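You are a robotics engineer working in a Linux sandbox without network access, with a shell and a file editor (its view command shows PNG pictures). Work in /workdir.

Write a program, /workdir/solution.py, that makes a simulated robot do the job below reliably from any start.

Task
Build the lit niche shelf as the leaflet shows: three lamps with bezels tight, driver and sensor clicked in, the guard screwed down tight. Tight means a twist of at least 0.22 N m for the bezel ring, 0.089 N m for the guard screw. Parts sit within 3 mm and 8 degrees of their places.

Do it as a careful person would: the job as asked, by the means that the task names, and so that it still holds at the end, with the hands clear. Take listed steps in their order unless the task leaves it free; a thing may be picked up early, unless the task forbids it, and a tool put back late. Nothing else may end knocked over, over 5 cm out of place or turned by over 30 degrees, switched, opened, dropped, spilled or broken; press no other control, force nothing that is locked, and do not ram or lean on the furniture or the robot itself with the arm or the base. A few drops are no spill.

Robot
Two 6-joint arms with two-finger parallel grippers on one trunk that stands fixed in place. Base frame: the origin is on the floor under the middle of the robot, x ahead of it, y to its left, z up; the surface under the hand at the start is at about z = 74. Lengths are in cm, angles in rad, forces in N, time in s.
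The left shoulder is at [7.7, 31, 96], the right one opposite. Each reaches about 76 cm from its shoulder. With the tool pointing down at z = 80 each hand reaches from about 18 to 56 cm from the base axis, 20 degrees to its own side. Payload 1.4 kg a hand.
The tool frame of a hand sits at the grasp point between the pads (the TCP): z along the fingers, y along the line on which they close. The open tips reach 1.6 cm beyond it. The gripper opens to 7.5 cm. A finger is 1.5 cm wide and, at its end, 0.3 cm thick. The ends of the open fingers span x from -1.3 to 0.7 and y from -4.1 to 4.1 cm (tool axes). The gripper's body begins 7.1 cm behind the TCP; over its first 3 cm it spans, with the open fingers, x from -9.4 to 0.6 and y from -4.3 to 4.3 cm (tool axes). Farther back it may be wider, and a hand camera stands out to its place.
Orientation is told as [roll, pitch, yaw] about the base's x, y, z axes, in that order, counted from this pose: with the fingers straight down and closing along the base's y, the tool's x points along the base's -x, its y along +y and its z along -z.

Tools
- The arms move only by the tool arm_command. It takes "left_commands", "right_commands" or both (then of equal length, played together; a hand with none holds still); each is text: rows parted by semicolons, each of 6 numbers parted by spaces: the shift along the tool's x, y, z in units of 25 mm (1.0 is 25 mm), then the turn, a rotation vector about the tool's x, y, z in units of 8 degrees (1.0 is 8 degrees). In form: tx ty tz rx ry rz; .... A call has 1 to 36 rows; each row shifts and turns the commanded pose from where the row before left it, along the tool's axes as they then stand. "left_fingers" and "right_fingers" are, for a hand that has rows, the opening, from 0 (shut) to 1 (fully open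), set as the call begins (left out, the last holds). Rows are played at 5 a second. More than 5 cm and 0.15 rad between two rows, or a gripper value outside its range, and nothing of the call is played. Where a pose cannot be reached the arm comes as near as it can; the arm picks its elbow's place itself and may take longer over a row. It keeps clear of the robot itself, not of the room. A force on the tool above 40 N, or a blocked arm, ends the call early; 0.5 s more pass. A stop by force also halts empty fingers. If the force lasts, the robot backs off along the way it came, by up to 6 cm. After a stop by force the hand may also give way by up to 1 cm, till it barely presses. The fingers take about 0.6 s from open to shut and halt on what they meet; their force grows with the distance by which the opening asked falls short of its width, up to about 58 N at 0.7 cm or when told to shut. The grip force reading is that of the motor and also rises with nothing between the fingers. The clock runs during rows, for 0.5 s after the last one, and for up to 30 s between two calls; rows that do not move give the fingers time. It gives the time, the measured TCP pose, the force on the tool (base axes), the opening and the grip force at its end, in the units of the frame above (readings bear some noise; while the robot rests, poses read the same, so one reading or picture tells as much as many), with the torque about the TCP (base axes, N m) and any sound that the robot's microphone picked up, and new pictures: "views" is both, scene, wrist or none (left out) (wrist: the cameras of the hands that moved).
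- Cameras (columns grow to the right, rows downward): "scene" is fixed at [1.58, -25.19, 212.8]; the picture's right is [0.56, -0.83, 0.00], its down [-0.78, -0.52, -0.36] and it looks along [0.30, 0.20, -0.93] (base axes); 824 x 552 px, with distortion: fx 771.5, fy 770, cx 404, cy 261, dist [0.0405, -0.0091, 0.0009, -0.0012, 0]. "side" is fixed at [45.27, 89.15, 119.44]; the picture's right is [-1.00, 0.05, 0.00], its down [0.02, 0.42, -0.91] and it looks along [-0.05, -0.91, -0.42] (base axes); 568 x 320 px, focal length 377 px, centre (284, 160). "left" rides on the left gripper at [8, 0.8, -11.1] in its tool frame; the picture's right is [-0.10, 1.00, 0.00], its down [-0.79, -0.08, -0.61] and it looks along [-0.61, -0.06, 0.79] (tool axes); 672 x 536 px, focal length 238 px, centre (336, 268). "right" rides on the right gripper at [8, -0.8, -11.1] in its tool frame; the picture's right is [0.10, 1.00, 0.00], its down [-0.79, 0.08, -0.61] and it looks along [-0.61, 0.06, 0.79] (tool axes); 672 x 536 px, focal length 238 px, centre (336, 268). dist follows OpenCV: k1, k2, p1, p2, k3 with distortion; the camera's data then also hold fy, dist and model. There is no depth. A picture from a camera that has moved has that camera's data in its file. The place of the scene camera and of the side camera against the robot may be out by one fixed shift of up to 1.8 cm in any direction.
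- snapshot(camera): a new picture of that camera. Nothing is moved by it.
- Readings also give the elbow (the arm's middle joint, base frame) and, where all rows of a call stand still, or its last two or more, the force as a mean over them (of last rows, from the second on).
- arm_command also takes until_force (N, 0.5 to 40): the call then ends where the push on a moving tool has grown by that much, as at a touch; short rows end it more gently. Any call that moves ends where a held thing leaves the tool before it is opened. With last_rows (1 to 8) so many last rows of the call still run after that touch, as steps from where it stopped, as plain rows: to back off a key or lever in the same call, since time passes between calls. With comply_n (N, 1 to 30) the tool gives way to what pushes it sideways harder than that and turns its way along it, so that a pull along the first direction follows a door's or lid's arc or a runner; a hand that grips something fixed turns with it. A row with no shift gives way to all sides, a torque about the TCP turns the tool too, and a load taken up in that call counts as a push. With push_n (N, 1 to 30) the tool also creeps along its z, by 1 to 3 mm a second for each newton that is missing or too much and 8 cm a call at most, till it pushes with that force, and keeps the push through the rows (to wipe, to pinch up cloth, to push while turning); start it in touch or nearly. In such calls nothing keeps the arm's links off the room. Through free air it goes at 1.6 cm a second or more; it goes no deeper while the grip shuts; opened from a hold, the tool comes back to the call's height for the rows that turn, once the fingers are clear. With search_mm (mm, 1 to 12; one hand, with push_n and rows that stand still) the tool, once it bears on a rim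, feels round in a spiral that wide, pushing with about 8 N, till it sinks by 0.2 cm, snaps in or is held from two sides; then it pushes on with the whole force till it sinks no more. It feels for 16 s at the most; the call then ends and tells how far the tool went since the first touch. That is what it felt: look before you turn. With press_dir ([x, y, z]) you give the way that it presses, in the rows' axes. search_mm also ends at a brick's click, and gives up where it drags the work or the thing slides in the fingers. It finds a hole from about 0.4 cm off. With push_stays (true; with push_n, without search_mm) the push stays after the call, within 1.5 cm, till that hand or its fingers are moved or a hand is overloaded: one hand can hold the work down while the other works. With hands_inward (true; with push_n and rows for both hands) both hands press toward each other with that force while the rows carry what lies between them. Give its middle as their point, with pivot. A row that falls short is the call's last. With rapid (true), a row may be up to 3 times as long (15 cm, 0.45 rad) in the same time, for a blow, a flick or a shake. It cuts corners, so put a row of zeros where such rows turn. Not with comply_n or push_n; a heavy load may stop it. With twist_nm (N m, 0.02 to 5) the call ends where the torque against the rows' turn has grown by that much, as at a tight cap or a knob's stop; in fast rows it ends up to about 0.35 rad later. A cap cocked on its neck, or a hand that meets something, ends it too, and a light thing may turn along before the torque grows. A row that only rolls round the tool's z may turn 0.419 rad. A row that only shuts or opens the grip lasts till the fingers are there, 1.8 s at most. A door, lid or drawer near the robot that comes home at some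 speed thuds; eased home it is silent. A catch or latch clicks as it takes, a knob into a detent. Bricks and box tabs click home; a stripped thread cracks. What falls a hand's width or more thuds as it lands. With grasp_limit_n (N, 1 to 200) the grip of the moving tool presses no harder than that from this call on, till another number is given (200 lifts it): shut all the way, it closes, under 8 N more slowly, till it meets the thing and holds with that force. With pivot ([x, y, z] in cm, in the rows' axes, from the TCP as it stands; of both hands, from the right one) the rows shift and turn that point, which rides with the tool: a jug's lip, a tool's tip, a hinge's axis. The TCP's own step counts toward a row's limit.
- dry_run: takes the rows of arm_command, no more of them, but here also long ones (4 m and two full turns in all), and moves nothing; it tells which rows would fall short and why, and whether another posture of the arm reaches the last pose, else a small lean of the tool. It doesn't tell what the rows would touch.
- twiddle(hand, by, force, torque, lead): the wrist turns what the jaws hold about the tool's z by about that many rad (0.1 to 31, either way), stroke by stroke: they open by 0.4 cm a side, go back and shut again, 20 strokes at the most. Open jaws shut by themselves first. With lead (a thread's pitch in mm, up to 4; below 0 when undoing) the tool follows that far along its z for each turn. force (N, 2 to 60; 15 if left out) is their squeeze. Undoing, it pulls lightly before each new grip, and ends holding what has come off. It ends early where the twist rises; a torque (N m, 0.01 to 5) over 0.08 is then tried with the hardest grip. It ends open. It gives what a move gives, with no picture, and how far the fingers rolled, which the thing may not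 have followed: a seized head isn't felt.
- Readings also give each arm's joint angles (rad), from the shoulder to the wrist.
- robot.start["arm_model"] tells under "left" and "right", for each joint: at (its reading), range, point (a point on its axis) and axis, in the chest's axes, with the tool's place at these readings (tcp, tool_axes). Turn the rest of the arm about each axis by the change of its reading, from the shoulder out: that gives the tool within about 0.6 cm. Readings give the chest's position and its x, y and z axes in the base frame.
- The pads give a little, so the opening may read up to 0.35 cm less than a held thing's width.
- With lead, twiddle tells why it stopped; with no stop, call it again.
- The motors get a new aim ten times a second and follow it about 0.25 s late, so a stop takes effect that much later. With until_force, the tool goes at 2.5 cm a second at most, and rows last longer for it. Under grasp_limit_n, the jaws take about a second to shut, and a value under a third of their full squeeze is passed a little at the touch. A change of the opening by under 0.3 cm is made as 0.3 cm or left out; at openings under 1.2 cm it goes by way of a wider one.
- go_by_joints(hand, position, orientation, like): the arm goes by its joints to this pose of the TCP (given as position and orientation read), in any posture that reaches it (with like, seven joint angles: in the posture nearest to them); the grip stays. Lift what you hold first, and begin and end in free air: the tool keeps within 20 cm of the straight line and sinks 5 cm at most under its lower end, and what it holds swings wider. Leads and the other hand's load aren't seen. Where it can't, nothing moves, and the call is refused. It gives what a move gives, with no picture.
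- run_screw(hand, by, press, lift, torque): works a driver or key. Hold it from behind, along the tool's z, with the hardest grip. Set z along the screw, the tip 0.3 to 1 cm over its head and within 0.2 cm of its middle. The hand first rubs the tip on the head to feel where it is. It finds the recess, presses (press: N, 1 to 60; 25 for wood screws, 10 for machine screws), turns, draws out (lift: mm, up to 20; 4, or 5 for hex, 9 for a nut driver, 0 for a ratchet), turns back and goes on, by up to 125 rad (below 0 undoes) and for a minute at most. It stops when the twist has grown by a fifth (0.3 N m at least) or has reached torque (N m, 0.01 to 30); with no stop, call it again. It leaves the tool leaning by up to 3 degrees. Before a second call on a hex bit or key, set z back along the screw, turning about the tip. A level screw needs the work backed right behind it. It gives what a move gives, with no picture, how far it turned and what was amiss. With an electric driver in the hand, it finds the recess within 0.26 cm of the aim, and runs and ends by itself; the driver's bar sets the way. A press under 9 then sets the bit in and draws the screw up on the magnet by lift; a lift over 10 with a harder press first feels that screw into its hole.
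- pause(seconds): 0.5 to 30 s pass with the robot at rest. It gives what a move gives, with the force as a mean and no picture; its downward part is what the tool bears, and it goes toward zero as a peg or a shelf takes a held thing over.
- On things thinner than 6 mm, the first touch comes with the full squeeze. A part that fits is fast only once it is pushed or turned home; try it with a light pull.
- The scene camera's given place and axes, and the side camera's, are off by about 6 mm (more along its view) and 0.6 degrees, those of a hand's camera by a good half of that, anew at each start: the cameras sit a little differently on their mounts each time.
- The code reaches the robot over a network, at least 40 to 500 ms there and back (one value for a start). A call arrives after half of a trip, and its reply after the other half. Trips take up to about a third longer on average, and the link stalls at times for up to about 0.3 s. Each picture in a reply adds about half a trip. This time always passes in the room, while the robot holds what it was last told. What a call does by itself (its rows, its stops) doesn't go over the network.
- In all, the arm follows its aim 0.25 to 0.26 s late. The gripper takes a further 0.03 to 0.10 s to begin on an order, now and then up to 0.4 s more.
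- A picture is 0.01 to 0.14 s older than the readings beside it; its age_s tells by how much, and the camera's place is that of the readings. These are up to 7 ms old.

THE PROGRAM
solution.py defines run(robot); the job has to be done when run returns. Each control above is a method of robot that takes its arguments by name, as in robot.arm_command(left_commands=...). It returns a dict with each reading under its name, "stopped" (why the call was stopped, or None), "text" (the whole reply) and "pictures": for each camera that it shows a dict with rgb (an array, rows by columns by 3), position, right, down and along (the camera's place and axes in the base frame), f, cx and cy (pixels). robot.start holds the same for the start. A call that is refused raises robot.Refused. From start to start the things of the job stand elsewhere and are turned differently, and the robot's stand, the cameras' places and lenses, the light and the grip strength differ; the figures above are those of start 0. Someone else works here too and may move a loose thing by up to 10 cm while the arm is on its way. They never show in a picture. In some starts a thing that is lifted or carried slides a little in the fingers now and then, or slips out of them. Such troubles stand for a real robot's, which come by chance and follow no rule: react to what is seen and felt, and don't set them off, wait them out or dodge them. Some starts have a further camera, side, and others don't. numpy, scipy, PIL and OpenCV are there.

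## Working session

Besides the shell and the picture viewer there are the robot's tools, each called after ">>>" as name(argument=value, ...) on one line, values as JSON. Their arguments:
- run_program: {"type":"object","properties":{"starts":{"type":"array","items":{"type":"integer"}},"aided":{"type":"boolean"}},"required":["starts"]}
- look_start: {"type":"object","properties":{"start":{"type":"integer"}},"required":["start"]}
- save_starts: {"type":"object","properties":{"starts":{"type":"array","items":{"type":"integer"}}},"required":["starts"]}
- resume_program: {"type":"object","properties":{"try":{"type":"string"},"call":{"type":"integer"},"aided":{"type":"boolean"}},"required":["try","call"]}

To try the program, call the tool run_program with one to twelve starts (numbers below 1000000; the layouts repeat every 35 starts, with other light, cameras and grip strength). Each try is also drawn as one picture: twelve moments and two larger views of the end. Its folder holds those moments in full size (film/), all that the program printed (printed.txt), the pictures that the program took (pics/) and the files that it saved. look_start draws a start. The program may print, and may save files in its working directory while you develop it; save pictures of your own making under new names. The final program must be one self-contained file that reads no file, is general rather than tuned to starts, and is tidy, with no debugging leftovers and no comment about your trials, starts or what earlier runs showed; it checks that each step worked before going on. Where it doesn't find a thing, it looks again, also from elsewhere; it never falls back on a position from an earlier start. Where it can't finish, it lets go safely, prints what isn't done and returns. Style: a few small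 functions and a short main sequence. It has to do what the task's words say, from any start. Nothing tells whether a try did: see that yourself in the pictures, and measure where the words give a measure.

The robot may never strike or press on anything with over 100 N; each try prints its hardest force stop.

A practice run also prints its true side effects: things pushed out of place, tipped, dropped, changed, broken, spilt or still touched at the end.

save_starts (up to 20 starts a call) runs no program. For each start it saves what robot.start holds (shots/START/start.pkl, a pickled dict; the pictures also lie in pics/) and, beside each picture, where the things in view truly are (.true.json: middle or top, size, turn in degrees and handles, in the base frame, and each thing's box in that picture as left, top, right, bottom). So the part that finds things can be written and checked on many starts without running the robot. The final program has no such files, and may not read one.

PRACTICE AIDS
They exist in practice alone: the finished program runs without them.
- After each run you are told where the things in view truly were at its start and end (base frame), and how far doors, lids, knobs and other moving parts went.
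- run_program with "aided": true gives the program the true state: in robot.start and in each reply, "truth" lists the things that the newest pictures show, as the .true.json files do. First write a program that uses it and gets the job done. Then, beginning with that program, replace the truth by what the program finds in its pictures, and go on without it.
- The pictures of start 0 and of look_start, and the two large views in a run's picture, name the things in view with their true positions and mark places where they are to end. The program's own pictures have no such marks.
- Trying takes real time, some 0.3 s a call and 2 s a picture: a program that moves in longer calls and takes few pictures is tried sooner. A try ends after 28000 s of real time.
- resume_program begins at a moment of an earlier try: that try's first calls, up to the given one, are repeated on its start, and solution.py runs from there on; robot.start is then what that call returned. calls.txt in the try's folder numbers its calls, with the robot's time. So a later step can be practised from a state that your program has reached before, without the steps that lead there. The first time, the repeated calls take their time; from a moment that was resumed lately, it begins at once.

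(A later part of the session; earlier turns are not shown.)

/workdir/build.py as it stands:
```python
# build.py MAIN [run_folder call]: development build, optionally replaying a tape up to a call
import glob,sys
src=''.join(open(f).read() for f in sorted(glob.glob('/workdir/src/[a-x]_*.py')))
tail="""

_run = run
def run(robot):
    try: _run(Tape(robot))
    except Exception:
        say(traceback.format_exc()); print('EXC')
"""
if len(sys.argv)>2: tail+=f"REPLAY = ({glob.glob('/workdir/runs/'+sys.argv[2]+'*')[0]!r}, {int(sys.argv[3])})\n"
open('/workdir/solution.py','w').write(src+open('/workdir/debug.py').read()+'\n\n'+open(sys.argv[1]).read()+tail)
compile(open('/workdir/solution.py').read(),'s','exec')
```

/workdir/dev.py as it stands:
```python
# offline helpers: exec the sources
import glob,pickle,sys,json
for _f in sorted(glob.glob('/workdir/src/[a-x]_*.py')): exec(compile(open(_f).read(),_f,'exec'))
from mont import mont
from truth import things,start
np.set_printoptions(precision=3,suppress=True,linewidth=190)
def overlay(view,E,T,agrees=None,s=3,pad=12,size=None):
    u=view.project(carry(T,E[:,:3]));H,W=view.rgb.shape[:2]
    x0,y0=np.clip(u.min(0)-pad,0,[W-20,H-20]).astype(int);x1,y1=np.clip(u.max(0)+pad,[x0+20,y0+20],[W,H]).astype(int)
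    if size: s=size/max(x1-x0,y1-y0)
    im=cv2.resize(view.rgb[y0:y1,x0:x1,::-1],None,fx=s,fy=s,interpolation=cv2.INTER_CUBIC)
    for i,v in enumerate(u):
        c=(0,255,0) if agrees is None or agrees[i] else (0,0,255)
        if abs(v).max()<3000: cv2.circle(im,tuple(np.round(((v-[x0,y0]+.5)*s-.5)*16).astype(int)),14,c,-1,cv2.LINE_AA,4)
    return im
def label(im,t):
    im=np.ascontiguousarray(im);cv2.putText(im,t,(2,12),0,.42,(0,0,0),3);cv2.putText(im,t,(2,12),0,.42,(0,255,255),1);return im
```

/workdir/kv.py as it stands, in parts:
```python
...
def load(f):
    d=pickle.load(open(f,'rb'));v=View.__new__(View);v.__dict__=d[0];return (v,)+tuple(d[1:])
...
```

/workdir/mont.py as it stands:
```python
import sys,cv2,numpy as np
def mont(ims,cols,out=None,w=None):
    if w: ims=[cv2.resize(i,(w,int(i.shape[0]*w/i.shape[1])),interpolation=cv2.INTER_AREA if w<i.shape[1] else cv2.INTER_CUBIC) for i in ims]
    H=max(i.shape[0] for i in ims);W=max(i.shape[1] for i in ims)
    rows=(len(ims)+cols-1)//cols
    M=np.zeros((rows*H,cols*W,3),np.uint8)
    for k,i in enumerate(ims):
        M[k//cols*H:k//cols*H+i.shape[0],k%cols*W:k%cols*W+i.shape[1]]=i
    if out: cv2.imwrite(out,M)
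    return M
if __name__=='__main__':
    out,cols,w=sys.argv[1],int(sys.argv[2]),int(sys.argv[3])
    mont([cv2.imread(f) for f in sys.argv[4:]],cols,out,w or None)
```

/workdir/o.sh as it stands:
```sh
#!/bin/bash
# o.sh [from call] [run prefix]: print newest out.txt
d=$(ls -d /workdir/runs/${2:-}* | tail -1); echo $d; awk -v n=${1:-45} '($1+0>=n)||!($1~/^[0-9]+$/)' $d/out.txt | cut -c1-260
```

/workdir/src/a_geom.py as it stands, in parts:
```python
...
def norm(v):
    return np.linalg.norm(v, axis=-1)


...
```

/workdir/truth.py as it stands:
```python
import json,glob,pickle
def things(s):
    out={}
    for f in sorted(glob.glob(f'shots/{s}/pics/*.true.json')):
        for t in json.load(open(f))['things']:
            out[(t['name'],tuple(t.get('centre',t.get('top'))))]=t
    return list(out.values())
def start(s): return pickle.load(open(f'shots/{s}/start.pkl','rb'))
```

View /workdir/v/a.png

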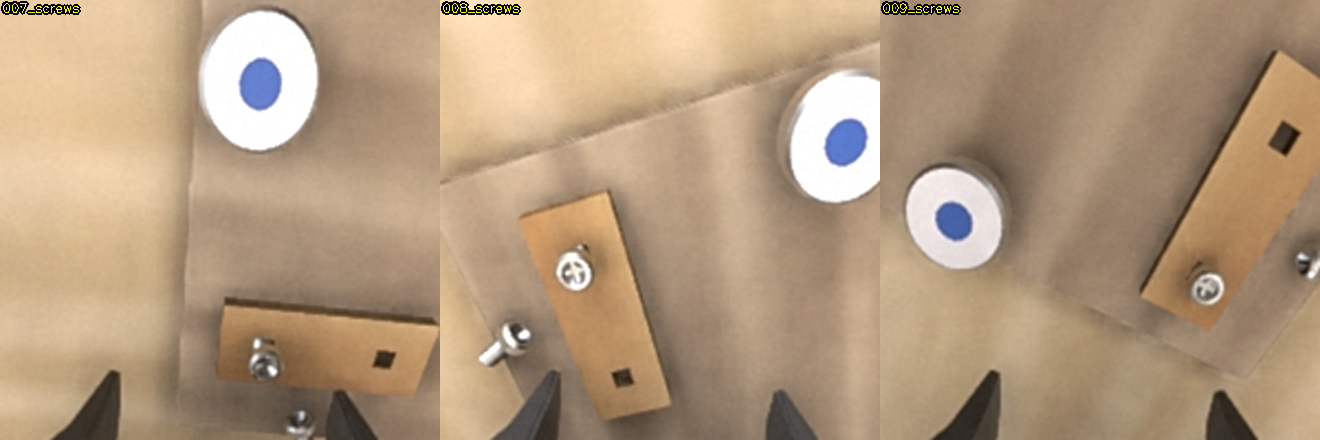

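>>> run_program(starts=[16])

```text
start 16: the program ran to its end; ended at 503 s after 217 calls; force stops 0; side effects: none; picture: runs/022_start16/film.png
truly, at the start (base frame, cm): niche shelf middle [33.7, 4.5, 75.4], turned -88.0 degrees; lamp housing middle [27.3, 47.6, 76.2], turned -90.0 degrees; light module middle [38.0, 45.5, 76.1], turned 177.0 degrees; diffuser middle [52.2, 43.3, 75.1], turned -137.0 degrees; lamp housing middle [27.3, 38.7, 76.2], turned -90.0 degrees; light module middle [37.1, 38.7, 76.2], turned -90.0 degrees; diffuser middle [45.1, 38.7, 75.5], turned -90.0 degrees; lamp housing middle [27.4, 29.7, 76.2], turned -90.0 degrees; light module middle [37.1, 29.7, 76.2], turned -90.0 degrees; diffuser middle [49.3, 26.3, 75.2], turned -125.0 degrees; driver guard middle [41.2, -25.5, 75.5], turned -89.0 degrees; bezel ring middle [26.0, -17.0, 76.0], turned -90.0 degrees; bezel ring middle [26.0, -26.0, 76.0], turned -90.0 degrees; bezel ring middle [27.9, -34.4, 76.0], turned -167.0 degrees; plug-in driver middle [34.0, -20.8, 76.6], turned -90.0 degrees; touch sensor middle [41.3, -37.6, 76.0], turned -137.0 degrees
truly, at the end (base frame, cm): niche shelf middle [33.7, 4.5, 75.4], turned -88.0 degrees; lamp housing middle [27.3, 47.6, 76.2], turned -90.0 degrees; light module middle [38.0, 45.5, 76.1], turned 177.0 degrees; diffuser middle [52.2, 43.3, 75.1], turned -137.0 degrees; lamp housing middle [27.3, 38.7, 76.2], turned -90.0 degrees; light module middle [37.1, 38.7, 76.2], turned -90.0 degrees; diffuser middle [45.1, 38.7, 75.5], turned -90.0 degrees; lamp housing middle [27.4, 29.7, 76.2], turned -90.0 degrees; light module middle [37.1, 29.7, 76.2], turned -90.0 degrees; diffuser middle [49.3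, 26.3, 75.2], turned -125.0 degrees; driver guard middle [41.2, -25.5, 75.5], turned -89.0 degrees; bezel ring middle [26.0, -17.0, 76.0], turned -90.0 degrees; bezel ring middle [26.0, -26.0, 76.0], turned -90.0 degrees; bezel ring middle [27.9, -34.4, 76.0], turned -167.0 degrees; plug-in driver middle [34.0, -20.8, 76.6], turned -90.0 degrees; touch sensor middle [41.3, -37.6, 76.0], turned -137.0 degrees
```

```bash
cd /workdir && ./o.sh 0 | tail -5; cat > t12.py <<'E'
from dev import *
log=pickle.load(open(sorted(glob.glob('runs/*/k*_log.pkl'))[-1],'rb'))
for mode in dict.fromkeys(l[2] for l in log):
    L=[l for l in log if l[2]==mode and l[3]>=2];e=np.array([l[8] for l in L])*10;j=np.array([l[7]-l[4] for l in L])*1000
    print(mode,'xy rms mm',np.sqrt((e[:,:2]**2).sum(1).mean()).round(2),'max',norm(e[:,:2]).max().round(2),'z',e[:,2].std().round(2),'joints',np.sqrt((j**2).mean(0)).round(1))
for l in log[:32]:
    if l[2] in('lead','runup'): print(l[2],'want',((l[4]-l[6])*1000).round(1),'got',((l[7]-l[6])*1000).round(1),'lag',((l[5]-l[7])*1000).round(1))
E
python3 t12.py
```

```text
/workdir/runs/022_start16
lead xy rms mm 1.76 max 3.23 z 0.96 joints [3.2 3.4 6.9 4.7 2.  3.2]
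dither2 xy rms mm 0.72 max 1.24 z 1.07 joints [1.4 2.8 3.8 3.9 1.8 2.4]
dither1 xy rms mm 0.94 max 2.15 z 0.85 joints [1.5 2.7 5.1 4.  1.6 2.3]
runup xy rms mm 1.01 max 2.13 z 0.96 joints [1.6 3.5 4.9 4.7 2.2 2.6]
lead want [ 4.1  6.6  2.2 -8.7  3.6  6.1] got [  4.8   1.3  14.3 -17.4   0.9   4.8] lag [ 3.  10.7 -5.1  3.7  8.8  4.8]
lead want [ -0.6 -15.3   3.2  14.2   2.8   1.4] got [  1.2 -19.8   8.4   9.4   7.6   3.2] lag [ 2.7 -1.5 -6.7  7.   3.2  3. ]
lead want [ -5.8  16.  -16.    4.   -4.8  -5.8] got [ -5.4  16.4 -15.2   6.9  -3.8  -5.4] lag [-3.1  7.7 -4.3  2.3 -4.5 -0.7]
lead want [-3.9  6.3 -0.6 -9.9 -1.  -3.9] got [-10.1  11.5  -6.1  -2.6  -5.7  -7.1] lag [ 2.   2.6  1.7 -6.2  0.5  2.2]
lead want [ 13.9  -1.  -16.6  10.5   4.7  10.9] got [ 17.    0.3 -21.3  16.4   6.5  16. ] lag [ 1.3 -4.1  0.6 -2.8  2.8 -1.2]
lead want [ -5.  -19.9  38.9 -21.3  -1.8  -7. ] got [ -4.5 -19.3  29.9 -18.9  -6.   -3.5] lag [-1.6 -4.3  4.  -4.2  3.3 -2.6]
lead want [ 2.5  9.8  3.  -6.8  4.2 -0.5] got [ 0.3  7.1 -2.2 -3.7  7.2  0.3] lag [-1.9  6.8  2.9 -6.5  0.4 -2.7]
lead want [ 1.4 -6.7  7.4  4.1 -3.  -1.6] got [ 0.  -3.7  3.3  2.1 -0.8  0. ] lag [-1.9 -7.1  1.8  1.  -0.1 -4.4]
runup want [-7.3  2.7  4.3 -4.9  0.5 -7.3] got [ -7.3   2.3  -1.4  -4.5   1.6 -11.3] lag [ 1.7  6.5  6.2 -0.   0.2  4.2]
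runup want [ 3.2  1.4 -6.1 10.5 -1.1  7.2] got [-1.6  5.5 -7.2  6.8 -5.6  5.5] lag [6.5 2.2 4.4 3.8 5.1 4.8]
runup want [  1.9   6.5 -11.3   5.3   4.5  -1.1] got [ 3.4  7.6 -9.   5.3  3.7  2.4] lag [3.  2.4 1.8 2.7 4.2 0.7]
runup want [ 1.5 -8.4  9.  -3.9  0.8 -0.5] got [ 1.  -8.2  7.8 -2.3 -1.  -1. ] lag [3.9 2.5 3.6 1.1 5.8 2.2]
runup want [-0.7 -3.4  8.  -5.1  1.8 -0.7] got [-2.  -8.5 12.8 -9.8  4.8 -0. ] lag [ 5.1  7.6 -1.6  6.3  2.3  1.4]
runup want [  2.7  19.8 -29.3  14.2  -2.9   0.7] got [  3.6  23.6 -34.8  19.8  -2.9  -1.4] lag [ 3.8  1.6  5.4 -1.1  3.1  3.7]
runup want [ -8.6 -10.1  30.7 -24.4  -0.1  -5.6] got [ -8.3 -11.3  30.  -29.   -0.8  -8.3] lag [3.7 4.  3.4 5.1 3.9 5.8]
runup want [ 0.1 -5.6 -7.9 20.   0.8  3.1] got [ 2.3 -9.1 -1.1 13.7  0.6 10.3] lag [ 1.6  7.1 -3.7  9.6  3.8 -2.3]
```

```bash
cd /workdir && ls && wc -l src/*.py xcommon.py debug.py build.py
```

```text
b.sh
base0.py
build.py
cal1.pkl
cal1.py
cal2.py
crop.py
debug.py
dev.py
edge0.py
fing.py
fing2.py
kin0.py
kv.py
mont.py
o.sh
pics
runs
shots
solution.py
src
start0
stiff.py
t1.py
t10.py
t11.py
t12.py
t2.py
t3.py
t4.py
t5.py
t6.py
t7.py
t8.py
t9.py
truth.py
v
vis0.py
x1.py
x2.py
x3.py
x4.py
x5.py
x6.py
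xcommon.py
  120 src/a_geom.py
  198 src/b_vision.py
   93 src/c_models.py
  205 src/d_arm.py
  105 xcommon.py
   44 debug.py
   14 build.py
  779 total
```

```bash
cd /workdir && cat src/a_geom.py src/b_vision.py
```

```text
import cv2
import numpy as np
from scipy.spatial.transform import Rotation

TABLE = 74.0
X, Y, Z = np.eye(3)
PI = np.pi


class Trouble(Exception):
    """A step did not work out."""


# ---------------------------------------------------------------- poses (4 x 4, cm and rad)

def move(x=0.0, y=0.0, z=0.0):
    T = np.eye(4)
    T[:3, 3] = x, y, z
    return T


def turn(vector):
    T = np.eye(4)
    T[:3, :3] = cv2.Rodrigues(np.array(vector, float))[0]
    return T


def inv(T):
    out = np.eye(4)
    out[:3, :3] = T[:3, :3].T
    out[:3, 3] = -T[:3, 3] @ T[:3, :3]
    return out


def step_of(T):
    """Shift and rotation vector of a pose."""
    return np.r_[T[:3, 3], Rotation.from_matrix(T[:3, :3]).as_rotvec()]


def pose_of(step):
    return move(*step[:3]) @ turn(step[3:])


def carry(T, points):
    return np.asarray(points) @ T[:3, :3].T + T[:3, 3]


def between(A, B, t):
    return A @ pose_of(t * step_of(inv(A) @ B))


def norm(v):
    return np.linalg.norm(v, axis=-1)


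def yaw_of(T):
    return np.arctan2(T[1, 0], T[0, 0])


def tilt_of(T):
    return np.arccos(np.clip(T[2, 2], -1, 1))


def wrap(angle):
    return (angle + PI) % (2 * PI) - PI


# ---------------------------------------------------------------- the arms' kinematics

DOWN = np.diag([-1.0, 1.0, -1.0, 1.0])
SIDES = {"left": 1, "right": -1}
LOW = np.array([-2.58, -1.536, 0.30, -1.536, 0.035, -2.059])
HIGH = np.array([2.58, 2.059, 3.054, 1.536, 3.107, 2.059])
UPPER_ARM, FOREARM, WRIST, HAND = 26.4, np.array([24.5, 0, 6.0]), 7.4, np.array([4.4, 0, 16.63])


def links(q, sign):
    """The frames of the six joints, then that of the tool."""
    out = [move(6, 30 * sign, 96) @ turn(-sign * q[0] * Z)]
    out.append(out[-1] @ move(2) @ turn(q[1] * Y))
    out.append(out[-1] @ move(z=UPPER_ARM) @ turn((q[2] - PI / 2) * Y))
    out.append(out[-1] @ move(*FOREARM) @ turn((q[3] - PI / 2) * Y))
    out.append(out[-1] @ move(z=-WRIST) @ turn(sign * (q[4] - PI / 2) * X))
    out.append(out[-1] @ turn(sign * q[5] * Z))
    return out + [out[-1] @ DOWN @ move(*HAND)]


def forward(q, sign):
    return links(q, sign)[-1]


def inverse(T, sign):
    """Joint angles for a pose or a stack of poses; the elbow's angle is negative where it is too far."""
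    wrist = T[..., :3, 3] - T[..., :3, :3] @ HAND - [6, 30 * sign, 96]
    swing = np.arctan2(wrist[..., 1], wrist[..., 0])
    R = T[..., :3, :3] * [-1, 1, -1]
    c, s = np.cos(swing)[..., None], np.sin(swing)[..., None]
    ahead, across = c * R[..., 0, :] + s * R[..., 1, :], c * R[..., 1, :] - s * R[..., 0, :]
    pitch = np.arctan2(ahead[..., 2], R[..., 2, 2])
    lean = -np.arcsin(np.clip(across[..., 2], -1, 1))
    roll = np.arctan2(across[..., 0], across[..., 1])
    x = norm(wrist[..., :2]) - 2 + WRIST * np.sin(pitch)
    z = wrist[..., 2] + WRIST * np.cos(pitch)
    a, b = UPPER_ARM, norm(FOREARM)
    cosine = (x * x + z * z - a * a - b * b) / (2 * a * b)
    bend = np.arccos(np.clip(cosine, -1, 1))
    shoulder = np.arctan2(x, z) - np.arctan2(b * np.sin(bend), a + b * np.cos(bend))
    elbow = np.where(cosine > 1, -cosine, bend + np.arctan2(FOREARM[2], FOREARM[0]))
    return np.stack([-sign * swing, shoulder, elbow, pitch - shoulder - elbow + PI, PI / 2 + sign * lean,
                     sign * roll], -1)


def jacobian(q, sign):
    """How the tool shifts (m) and turns for each joint, in the base's axes."""
    *joints, tool = links(q, sign)
    axes = [-sign * Z, Y, Y, Y, sign * X, sign * Z]
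    axes = np.array([F[:3, :3] @ a for F, a in zip(joints, axes)])
    return np.r_[np.cross(axes, [(tool - F)[:3, 3] / 100 for F in joints]).T, axes.T]


# ---------------------------------------------------------------- pictures and edge models

class View:
    """A picture with the pose of its camera and a mask of what the gripper leaves free."""

    def __init__(self, picture, pose=None):
        self.rgb = picture["rgb"]
        self.image = cv2.GaussianBlur(self.rgb.astype(np.float32), (0, 0), 0.6)
        self.free = np.ones(self.rgb.shape[:2], np.float32)
        self.focal = np.array([picture["f"], picture.get("fy", picture["f"])])
        self.centre = np.array([picture["cx"], picture["cy"]]) - 0.5
        self.dist = picture.get("dist")
        if pose is None:
            pose = move(*picture["position"])
            axes = np.array([picture["right"], picture["down"], picture["along"]]).T
            pose[:3, :3] = Rotation.from_matrix(axes).as_matrix()
        self.pose = pose

    @property
    def eye(self):
        return self.pose[:3, 3]

    def project(self, points):
        local = (points - self.eye) @ self.pose[:3, :3]
        u = local[..., :2] / np.maximum(local[..., 2:], 0.01)
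        if self.dist is not None:
            k1, k2, p1, p2, k3 = self.dist
            x, y = u[..., 0], u[..., 1]
            r = x * x + y * y
            g = 1 + r * (k1 + r * (k2 + r * k3))
            u = np.stack([x * g + 2 * p1 * x * y + p2 * (r + 2 * x * x),
                          y * g + p1 * (r + 2 * y * y) + 2 * p2 * x * y], -1)
        return u * self.focal + self.centre

    def hide(self, points, margin=2):
        """Mask the outline of these points."""
        hull = cv2.convexHull(np.clip(self.project(points), -3000, 3000).round().astype(np.int32))
        cv2.fillConvexPoly(self.free, hull, 0)
        cv2.polylines(self.free, [hull], True, 0, 2 * margin + 1)


def sample(image, pixels):
    """The image at these places; zero outside it."""
    flat = np.asarray(pixels, np.float32).reshape(-1, 2)
    padded = np.r_[flat, np.zeros((-len(flat) % 512, 2), np.float32)].reshape(-1, 512, 2)
    out = cv2.remap(image, padded, None, cv2.INTER_LINEAR).reshape((-1,) + image.shape[2:])
    return out[:len(flat)].reshape(pixels.shape[:-1] + image.shape[2:])


# An edge model has a row for each point: place, direction along the edge, direction across it,
# and the mix of red, green and blue that rises in that direction.
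LIGHTER = np.array([0.6, 0.4, 0.0])
BLUER = np.array([0.0, 0.0, 1.0])
PALER = np.array([-1.15, 0.75, 0.75])


def arc(centre, radius, rises, n=32, start=0.0, end=2 * PI):
    a = start + (np.arange(n) + 0.5) / n * (end - start)
    out = np.c_[np.cos(a), np.sin(a), 0 * a]
    return np.c_[centre + radius * out, np.cross(Z, out), out, np.tile(rises, (n, 1))]


def line(a, b, across, rises, step=0.5):
    a, b = np.array(a, float), np.array(b, float)
    n = max(1, round(norm(b - a) / step))
    t = (np.arange(n)[:, None] + 0.5) / n
    return np.c_[a + t * (b - a), np.tile(np.r_[(b - a) / norm(b - a), across, rises], (n, 1))]


def rectangle(centre, x, y, rises, step=0.5, corner=0.15):
    c = np.array(centre, float)
    sides = [line(c + s * x * X - (y - corner) * Y, c + s * x * X + (y - corner) * Y, s * X, rises, step) for s in (-1, 1)]
    sides += [line(c + s * y * Y - (x - corner) * X, c + s * y * Y + (x - corner) * X, s * Y, rises, step) for s in (-1, 1)]
    return np.vstack(sides)


def drum(eye, radius, top, bottom, rises, n=36):
    """The outline of a cylinder about z, seen from `eye`."""
    facing = np.arctan2(eye[1], eye[0])
    half = np.arccos(min(1, radius / (norm(eye[:2]) + 1e-9)))
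    rows = []
    for z, seen in ((top, eye[2] > top), (bottom, eye[2] < bottom)):
        a, b = (half, 2 * PI - half) if seen else (-half, half)
        rows.append(arc(z * Z, radius, rises, round(n * (b - a) / 2 / PI), facing + a, facing + b))
    if half > 0.5:
        for a in (facing - half, facing + half):
            out = np.array([np.cos(a), np.sin(a), 0])
            rows.append(line(radius * out + top * Z, radius * out + bottom * Z, out, rises, 2 * PI * radius / n))
    return np.vstack(rows)


def block(eye, x, y, bottom, rises):
    """The outline of a box whose top is at z = 0, seen from `eye`."""
    rows = rectangle([0, 0, 0], x, y, rises)
    rows[((eye - rows[:, :3]) * rows[:, 6:9]).sum(1) > 0, 2] = bottom
    return rows


def unhidden(rows, eye, radius, top, centre=(0, 0)):
    """The edge points that a cylinder about z, from their level up to `top`, leaves in sight."""
    t = np.linspace(0.05, 1, 8)[:, None, None] * (top - rows[:, 2:3]) / (eye[2] - rows[:, 2:3])
    return rows[(norm((rows[:, :3] + t * (eye - rows[:, :3]))[..., :2] - centre) > radius).all(0)]


def draw_edges(view, edges, poses):
    """Pixel, direction along and direction across for each edge point, at one pose or a stack of poses."""
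    R = np.swapaxes(poses[..., :3, :3], -1, -2)
    points = edges[:, :3] @ R + poses[..., None, :3, 3]
    u = view.project(points)
    along = view.project(points + 0.01 * edges[:, 3:6] @ R) - u
    along /= norm(along)[..., None] + 1e-12
    across = along[..., ::-1] * [1, -1]
    outward = view.project(points + 0.01 * edges[:, 6:9] @ R) - u
    return u, along, across * np.sign((across * outward).sum(-1, keepdims=True))


def find_edges(view, edges, T, reach):
    """For each edge point the best matching edge within reach: its pixel, its normal and a weight."""
    u, along, across = draw_edges(view, edges, T)
    s = np.arange(-reach - 1, reach + 1.01, 0.5)
    strip = u[:, None] + s[:, None] * across[:, None]
    colours = sum(sample(view.image, strip + k * along[:, None]) for k in (-1, 0, 1)) / 3
    level = (colours * edges[:, None, 9:]).sum(-1)
    rise = level[:, 2:] - level[:, :-2]
    before, at, after, s = rise[:, :-2], rise[:, 1:-1], rise[:, 2:], s[2:-2]
    peaks = at * (at >= before) * (at >= after) * (sample(view.free, strip[:, 2:-2]) > 0.9)
    best = np.arange(len(u)), np.argmax(peaks * np.exp(-0.5 * (s / reach) ** 2), 1)
    offset = s[best[1]] + 0.25 * (before - after)[best] / np.minimum((before - 2 * at + after)[best], -1e-6)
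    seen = (sample(view.free, u) > 0.9) & (sample(view.free, u + 3 * across) + sample(view.free, u - 3 * across) > 0.9)
    weight = np.minimum(peaks[best] / 15, 1) * (peaks[best] > 2.5) * seen
    return u + np.where(weight > 0, offset, 0)[:, None] * across, across, weight, seen


class Fit:
    """The pose at which a model's edges follow those of the pictures, and how well they do.

    `model` gives the edges for a place of the eye in its own frame. The pose is held to `guess` within
    `spread` (shifts and turns along `axes`, else along the guess's own axes).
    """

    def __init__(self, views, model, guess, spread, reaches=(5, 3, 2, 2), start=None, axes=None):
        T, swell = (guess if start is None else start), 0.0
        prior = np.diag(np.r_[1 / np.array(spread, float) ** 2, 1 / 0.15 ** 2])
        if axes is not None:
            turned = np.eye(7)
            turned[:6, :6] = np.kron(np.eye(2), axes[:3, :3].T @ guess[:3, :3])
            prior = turned.T @ prior @ turned
        for reach in reaches:
            self.edges = [model(carry(inv(T), view.eye)) for view in views]
            matches = [find_edges(view, edges, T, reach) for view, edges in zip(views, self.edges)]
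            weight, seen = (np.concatenate([match[k] for match in matches]) for k in (2, 3))
            for k in range(3):
                rows = np.vstack([self.misses(*each, T) for each in zip(views, self.edges, matches)])
                J, miss = rows[:, :7], rows[:, 7] - swell * rows[:, 6]
                w = weight / (1 + (miss / max(0.45, reach / (1.5 + 1.5 * k))) ** 2) ** 2 / 0.5 ** 2
                sure = J.T @ (J * w[:, None])
                back = np.r_[step_of(inv(T) @ guess), -swell]
                change = np.linalg.solve(sure + prior, J.T @ (w * miss) + prior @ back)
                T, swell = T @ pose_of(change[:6]), swell + change[6]
        self.pose, self.sure = T, sure[:6, :6]
        self.agrees = (weight > 0) & (abs(miss) < 0.8)
        self.count = int(self.agrees.sum())
        self.share = self.count / max(seen.sum(), 1)
        self.score = (weight * np.exp(-(miss / 0.8) ** 2)).sum()

    @staticmethod
    def misses(view, edges, match, T):
        """For each edge point: how its miss depends on the pose and on the glare of light areas, then the miss."""
        found, across = match[:2]
        points = carry(T, edges[:, :3])
        u = view.project(points)
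        slope = np.stack([((view.project(points + 1e-3 * a) - u) * across).sum(1) * 1e3 for a in T[:3, :3].T], 1)
        return np.c_[slope, np.cross(edges[:, :3], slope), np.sign(edges[:, 9:].sum(1)), ((found - u) * across).sum(1)]


def edge_scores(view, edges, poses, blur=1.5):
    """How well the picture's edges follow the model at each of these poses."""
    u, _, across = draw_edges(view, edges, poses)
    image = cv2.GaussianBlur(view.image, (0, 0), blur)
    ahead, behind = u + blur * across, u - blur * across
    rise = ((sample(image, ahead) - sample(image, behind)) * edges[:, 9:]).sum(-1)
    free = np.minimum(sample(view.free, ahead), sample(view.free, behind)) > 0.9
    return (np.tanh(rise / 20) * free).sum(-1)


def shifted(T, xs, ys, zs=(0.0,)):
    """The pose, shifted over a grid in the base's axes."""
    grid = np.stack(np.meshgrid(xs, ys, zs), -1).reshape(-1, 3)
    poses = np.tile(T, (len(grid), 1, 1))
    poses[:, :3, 3] += grid
    return poses


def span(reach, step):
    n = round(reach / step)
    return np.arange(-n, n + 1) * step
```

```bash
cd /workdir && cat src/c_models.py src/d_arm.py
```

```text
# ---------------------------------------------------------------- shapes of the gripper and the shelf

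CAMERA = {"left": pose_of([8.04, 0.785, -11.13, -0.496, -0.548, 1.601]),
          "right": pose_of([8.04, -0.785, -11.13, -0.533, -0.484, 1.415])}
FINGER_INSIDE = np.array([[0.45, 0.02, 1.55], [-0.55, 0.02, 1.51], [-0.87, 0.02, 1.27], [-1.11, 0.02, 0.92],
                          [-1.61, 0.03, 0.33], [-2.13, 0.04, -0.24], [-2.9, 0.09, -1.08], [-3.66, 0.15, -1.89],
                          [-4.43, 0.2, -2.74]])
FINGER_OUTSIDE = np.array([[0.52, 0.3, 1.34], [0.52, 0.43, 0.69], [0.53, 0.55, 0.0], [0.55, 0.69, -0.81],
                           [0.55, 0.83, -1.39], [0.58, 1.04, -1.93], [0.59, 1.43, -2.86], [0.58, 1.93, -4.04],
                           [0.55, 2.24, -4.71], [0.47, 2.5, -5.41]])
FINGER_ROOT = np.array([[0.5, 2.6, -7.0], [0.5, 0.3, -7.0], [-7.0, 0.3, -5.5]])


def on_finger(points, width, sign):
    return (np.asarray(points) + width / 2 * Y) * [1, sign, 1]


def finger_edges(width):
    rows = []
    for sign in (-1, 1):
        for outline, across in ((FINGER_INSIDE, -Y), (FINGER_OUTSIDE, Y)):
            p = on_finger(outline, width, sign)
            rows += [line(a, b, sign * across, LIGHTER, 0.2) for a, b in zip(p, p[1:])]
        rows.append(line(*on_finger([[0.51, 0.05, 1.55], [0.51, 0.25, 1.55]], width, sign), X + Z, LIGHTER, 0.07))
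    return np.vstack(rows)


LAMPS = [np.array([x, -4.2, 0]) for x in (-9.6, 0, 9.6)]
KEY = np.array([0, 3.7, 0])
POCKET = np.array([-3.2, 4.8, 0])
SCREW_HOLES = [POCKET + 7.3 * s * X for s in (-1, 1)]
SENSOR_HOLE = np.array([10.8, 4.8, 0])
SHELF_TOP = TABLE + 2.8


def shelf_edges():
    rows = [arc(c, 2.635, LIGHTER) for c in LAMPS] + [arc(c + KEY, 0.315, LIGHTER, 8) for c in LAMPS]
    rows += [arc(c, 0.21, LIGHTER, 8) for c in SCREW_HOLES] + [arc(SENSOR_HOLE, 0.81, LIGHTER, 16)]
    rows += [rectangle(POCKET, 5.535, 1.84, LIGHTER), rectangle([0, 0, 0], 15, 8.5, BLUER - 0.7 * X, 1.0, 0.5)]
    for s in (-1, 1):
        h = 0.155 * s
        rows += [line([a, 1.5 + h, 0], [b, 1.5 + h, 0], s * Y, -BLUER) for a, b in ((-9.2, -0.5), (0.5, 9.1))]
        rows += [line([x + h, a, 0], [x + h, b, 0], s * X, -BLUER, 0.3) for x, a, b in
                 ((-9.6, 0.1, 1.2), (0, 0.1, 1.2), (0, 1.8, 2.8), (9.6, 0.1, 1.2), (10.8, 1.8, 3.7))]
    return np.vstack(rows)


SHELF_EDGES = shelf_edges()




# ---------------------------------------------------------------- shapes of the parts; each has its top at z = 0

def housing_edges(eye):
    tab = [line([0.6 * s, 3.0, -1], [0.6 * s, 4.1, -1], s * X, -PALER, 0.14) for s in (-1, 1)]
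    tab.append(line([-0.45, 4.2, -1], [0.45, 4.2, -1], Y, -PALER, 0.14))
    flange = arc([0, 0, -1], 2.9, -PALER, 48, PI / 2 + 0.25, 2.5 * PI - 0.25)
    return np.vstack([arc([0, 0, 0], 2.13, LIGHTER, 44), unhidden(np.vstack([flange] + tab), eye, 2.6, 0)])


def module_edges(eye):
    marks = [rectangle([1.405 * s, 0, 0.01], 0.3, 0.11, LIGHTER, 0.12, 0.05) for s in (-1, 1)]
    return np.vstack([arc([0, 0, 0], 2.08, -PALER, 44), arc([0, 0, 0.03], 0.87, BLUER, 24)] + marks)


def diffuser_edges(eye):
    return arc([0, 0, 0], 2.41, -PALER, 64)


def bezel_edges(eye):
    facing = np.arctan2(eye[1], eye[0])
    return np.vstack([drum(eye, 2.85, 0, -2.3, LIGHTER, 60), arc([0, 0, 0], 2.05, -LIGHTER, 16, facing - 1, facing + 1)])


def sensor_edges(eye):
    return np.vstack([arc([0, 0, 0], 1.09, -PALER, 28), arc([0, 0, 0.03], 0.37, -PALER, 16)])


def driver_edges(eye):
    return np.vstack([rectangle([0, 0, 0], 5.5, 1.8, -PALER), rectangle([3.7, 0, 0], 0.8, 0.4, BLUER, 0.15, 0.08)])


def guard_edges(eye):
    rows = [block(eye, 5.85, 2.15, -1.3, -PALER)]
    rows[0] = rows[0][abs(rows[0][:, 1]) > 1.1]
    for s in (-1, 1):
        rows += [line([x + 0.12 * s, -1.1, 0], [x + 0.12 * s, 1.1, 0], s * X, LIGHTER, 0.7) for x in span(4, 0.8)]
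        rows += [line([x - 0.05, 1.3 * s, 0], [x + 0.05, 1.3 * s, 0], s * Y, LIGHTER) for x in span(4, 0.8)]
        tab = [line([6.1 * s, y, -1.15], [8.1 * s, y, -1.15], y / 0.95 * Y, -PALER, 0.3) for y in (-0.95, 0.95)]
        tab.append(line([8.2 * s, -0.8, -1.15], [8.2 * s, 0.8, -1.15], s * X, -PALER, 0.25))
        rows.append(unhidden(np.vstack(tab), eye, 2.15, 0, (3.9 * s, 0)))
    return np.vstack(rows)
# ---------------------------------------------------------------- one arm

OPEN = 7.5
STIFFNESS = np.array([80.0, 80.0, 80.0, 10.0, 10.0, 10.0])
FRICTION_LAG = np.array([2.0, 6.0, 7.0, 5.0, 3.5, 3.0]) / 1000
BACKLASH = np.array([1.7, 0, 0, 0, 0, 0.5]) / 1000


class Arm:
    """An arm with soft joints. `q` are the joints as read, `aim` as commanded, `pose` is where the tool truly is."""

    def __init__(self, robot, side):
        self.robot, self.side, self.sign = robot, side, SIDES[side]
        self.offset, self.mount = np.zeros(6), CAMERA[side]
        self.lag = np.outer([-1, 1], FRICTION_LAG)
        self.q, self.play, self.heard = None, np.zeros(6), []
        self.read(robot.start)
        self.aim = self.q

    def read(self, reply):
        tool = move(*reply[self.side + "_position"])
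        tool[:3, :3] = Rotation.from_euler("xyz", reply[self.side + "_orientation"]).as_matrix()
        q = inverse(tool @ DOWN, self.sign)
        if self.q is not None:
            self.play = np.clip(self.play + self.q - q, -BACKLASH, BACKLASH)
        self.q, self.reply = q, reply
        self.width = reply[self.side + "_width"]
        self.force = np.array(reply[self.side + "_contact_force"])

    def slack(self, q):
        """What the true joint angles have over the readings: zero errors and sag."""
        s, e, w, r = np.moveaxis(q[..., 1:5], -1, 0)
        reach = UPPER_ARM * np.sin(s) - FOREARM[0] * np.sin(-s - e) - FOREARM[2] * np.cos(s + e)
        return self.offset + np.stack([0 * s, 0.00026 * (reach - 33), 0 * s, 0.011 * np.sin(s + e + w),
                                       0.0107 * np.cos(r), 0 * s], -1)

    @property
    def joints(self):
        return self.q + self.slack(self.q) + self.play

    @property
    def pose(self):
        return forward(self.joints, self.sign)

    def room(self, poses):
        """The angle that is left to the nearest joint limit; negative where a pose is out of reach."""
        true = inverse(poses, self.sign)
        q = true - self.slack(true)
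        return np.minimum(np.minimum(q, true + [9, 9, 0, 9, 9, 9]) - LOW, HIGH - q).min(-1)

    def send(self, aims, width=None, rest=0, speed=4.0, **options):
        """Command these joint angles one after the other, `speed` cm a row at most."""
        rows = []
        for aim in aims:
            n = int(abs(aim - self.aim).max() / 0.25) + 1
            while True:
                poses = [forward(q, self.sign) for q in np.linspace(self.aim, aim, n + 1)]
                steps = np.array([step_of(inv(a) @ b) for a, b in zip(poses, poses[1:])])
                excess = max(norm(steps[:, :3]).max() / speed, norm(steps[:, 3:]).max() / 0.14)
                if excess <= 1:
                    break
                n = int(n * excess) + 1
            rows += list(steps / np.repeat([2.5, np.radians(8)], 3))
            self.aim = aim
        rows += [np.zeros(6)] * rest
        if width is not None:
            options[self.side + "_fingers"] = float(np.clip(width / OPEN, 0, 1))
        for first in range(0, len(rows), 36):
            options[self.side + "_commands"] = ";".join(" ".join(f"{v:.5f}" for v in row) for row in rows[first:first + 36])
            self.read(self.robot.arm_command(**options))
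            trace("send", self)
            if self.reply["stopped"] or "out of reach" in self.reply["text"]:
                self.aim = self.q
                raise Trouble(f"the {self.side} arm was stopped")

    def follow(self, path, **options):
        """Go through these true joint angles, leading each moving joint by its friction."""
        aims, aim, at, before = [], self.aim, self.joints, self.q
        way = np.zeros(6)
        for goal in path:
            moves = abs(goal - at) > 0.0008
            way = np.where(moves, np.sign(goal - at), way)
            led = goal - self.slack(goal) + way * BACKLASH + np.where(way > 0, self.lag[1], self.lag[0])
            aim, at = np.where(moves, led, aim), np.where(moves, goal, at)
            aims.append(aim)
        self.send(aims, **options)
        return way * (way * (self.q - before) > -0.0004)

    def learn_friction(self, way):
        lag = np.clip(self.aim - self.q, self.lag[0] - 0.004, self.lag[1] + 0.004)
        for row, sign in enumerate((-1, 1)):
            self.lag[row] += 0.7 * (way == sign) * (lag - self.lag[row])

    def straight(self, goal, step=2.0, **options):
        """Move the tool along a straight line."""
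        here = self.pose
        whole = step_of(inv(here) @ goal)
        n = int(max(norm(whole[:3]) / step, norm(whole[3:]) / 0.1)) + 1
        poses = np.array([between(here, goal, t) for t in np.arange(1, n + 1) / n])
        if self.room(poses).min() < min(0, self.room(here)):
            raise Trouble(f"the {self.side} arm cannot reach there")
        return self.follow(inverse(poses, self.sign), **options)

    def settle(self, goal, within=0.04, point=np.zeros(3), tries=5, **options):
        """Move through free air till this point of the tool is as near to its place as asked."""
        for _ in range(tries):
            self.learn_friction(self.straight(goal, **options))
            miss = carry(self.pose, point) - carry(goal, point)
            trace("settle", miss)
            if norm(miss * [1, 1, 0.4]) < within:
                break

    def press(self, force, torque=(0, 0, 0), at=None, **options):
        """Bend the joints' springs so that the tool pushes with this force (N) and torque (N m)."""
        true = self.joints if at is None else inverse(at, self.sign)
        bend = jacobian(true, self.sign).T @ np.r_[force, torque] / STIFFNESS
        self.send([true - self.slack(true) + self.lag.mean(0) + bend], **options)

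    def grip(self, width, rest=2, **options):
        self.send([], width=width, rest=rest, **options)

    def jump(self, goal):
        """Go by the joints; this also makes the commanded pose known."""
        angles = Rotation.from_matrix((goal @ DOWN)[:3, :3]).as_euler("xyz")
        self.read(self.robot.go_by_joints(hand=self.side, position=goal[:3, 3].tolist(), orientation=angles.tolist()))
        self.aim = inverse(goal, self.sign)

    def look(self):
        view = View(self.robot.snapshot(camera=self.side)["pictures"][self.side], self.pose @ self.mount)
        for sign in (-1, 1):
            for part in (np.r_[FINGER_INSIDE[:6], FINGER_OUTSIDE[:5]],
                         np.r_[FINGER_INSIDE[4:], FINGER_OUTSIDE[4:], FINGER_ROOT]):
                view.hide(carry(self.pose, on_finger(part, self.width, sign)))
        view.hide(carry(self.pose, [[x, y, -6.2] for x in (0.3, -40) for y in (-7, 7)] + [[6, y, -14] for y in (-7, 7)]))
        return view

    def calibrate_camera(self, picture):
        """Find how the camera sits on the hand, from the outline of the fingers."""
        view, edges = View(picture, CAMERA[self.side]), finger_edges(self.width)
        poses = shifted(move(), span(0.9, 0.1), span(0.9, 0.1), span(0.6, 0.3))
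        start = poses[np.argmax(edge_scores(view, edges[::2], poses))]
        fit = Fit([view], lambda eye: edges, move(), [0.3] * 3 + [0.005] * 3, (5, 3, 2, 2, 2), start)
        if fit.share > 0.75:
            self.mount = inv(fit.pose) @ CAMERA[self.side]
        return fit.share > 0.75


class Rig:
    """Both arms and the shelf. A Kalman filter over the joints' zero errors and the shelf's place ties them together."""

    def __init__(self, robot):
        self.robot = robot
        self.left, self.right = self.arms = [Arm(robot, side) for side in SIDES]
        self.state = np.zeros(15)
        self.doubt = np.diag(np.radians([0.7, 0.7, 0.8, 2, 2, 3] * 2 + [0, 0, 0]) ** 2)

    @property
    def shelf(self):
        return move(*self.state[12:14], SHELF_TOP) @ turn(self.state[14] * Z)

    def put_shelf(self, T, shift, angle):
        self.state[12:] = *T[:2, 3], yaw_of(T)
        self.doubt[12:], self.doubt[:, 12:] = 0, 0
        self.doubt[12:, 12:] = np.diag([shift, shift, angle]) ** 2

    def set_state(self, state):
        self.state = state
        self.left.offset, self.right.offset = state[:6], state[6:12]

    def learn(self, arm, seen):
        """Take in that this arm's camera sees the shelf at the pose `seen`."""
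        relative, before = inv(arm.pose) @ seen, self.state
        noise = np.diag([0.08, 0.08, 0.08, 0.004, 0.004, 0.002]) ** 2

        def miss(state):
            self.set_state(state)
            return step_of(relative @ inv(self.shelf) @ arm.pose)

        state = before
        for _ in range(2):
            r = miss(state)
            H = np.array([(r - miss(state + 1e-5 * e)) / 1e-5 for e in np.eye(15)]).T
            gain = self.doubt @ H.T @ np.linalg.inv(H @ self.doubt @ H.T + noise)
            state = before + gain @ (r + H @ (state - before))
        self.doubt = self.doubt - gain @ H @ self.doubt
        trace("learn", arm.side, miss(before), miss(state))
        self.set_state(state)

    def find_shelf(self, view, reach, angle, edges=SHELF_EDGES):
        """The shelf as this picture shows it, searched within this many cm and rad of where it was."""
        step = max(0.12, reach / 14)
        poses = np.concatenate([shifted(self.shelf @ turn(a * Z), span(reach, step), span(reach, step))
                                for a in span(angle, 0.03)])
        scores = edge_scores(view, edges[::3], poses, 1.5 + reach / 3)
        spread = [reach] * 3 + [0.005 + angle / 2] * 3
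        fits = [Fit([view], lambda eye: edges, self.shelf, spread, (8, 6, 4, 3, 2, 2) if reach > 1 else (4, 3, 2), poses[k])
                for k in np.argsort(-scores)[:1 + 5 * (reach > 1)]]
        return max(fits, key=lambda fit: fit.score)


def hand_at(point, yaw, tilt=0.0):
    """The tool at this point, fingers down, turned by `yaw` and then tilted so that its camera sinks."""
    return move(*point) @ turn(yaw * Z) @ turn(-tilt * Y) @ DOWN
```

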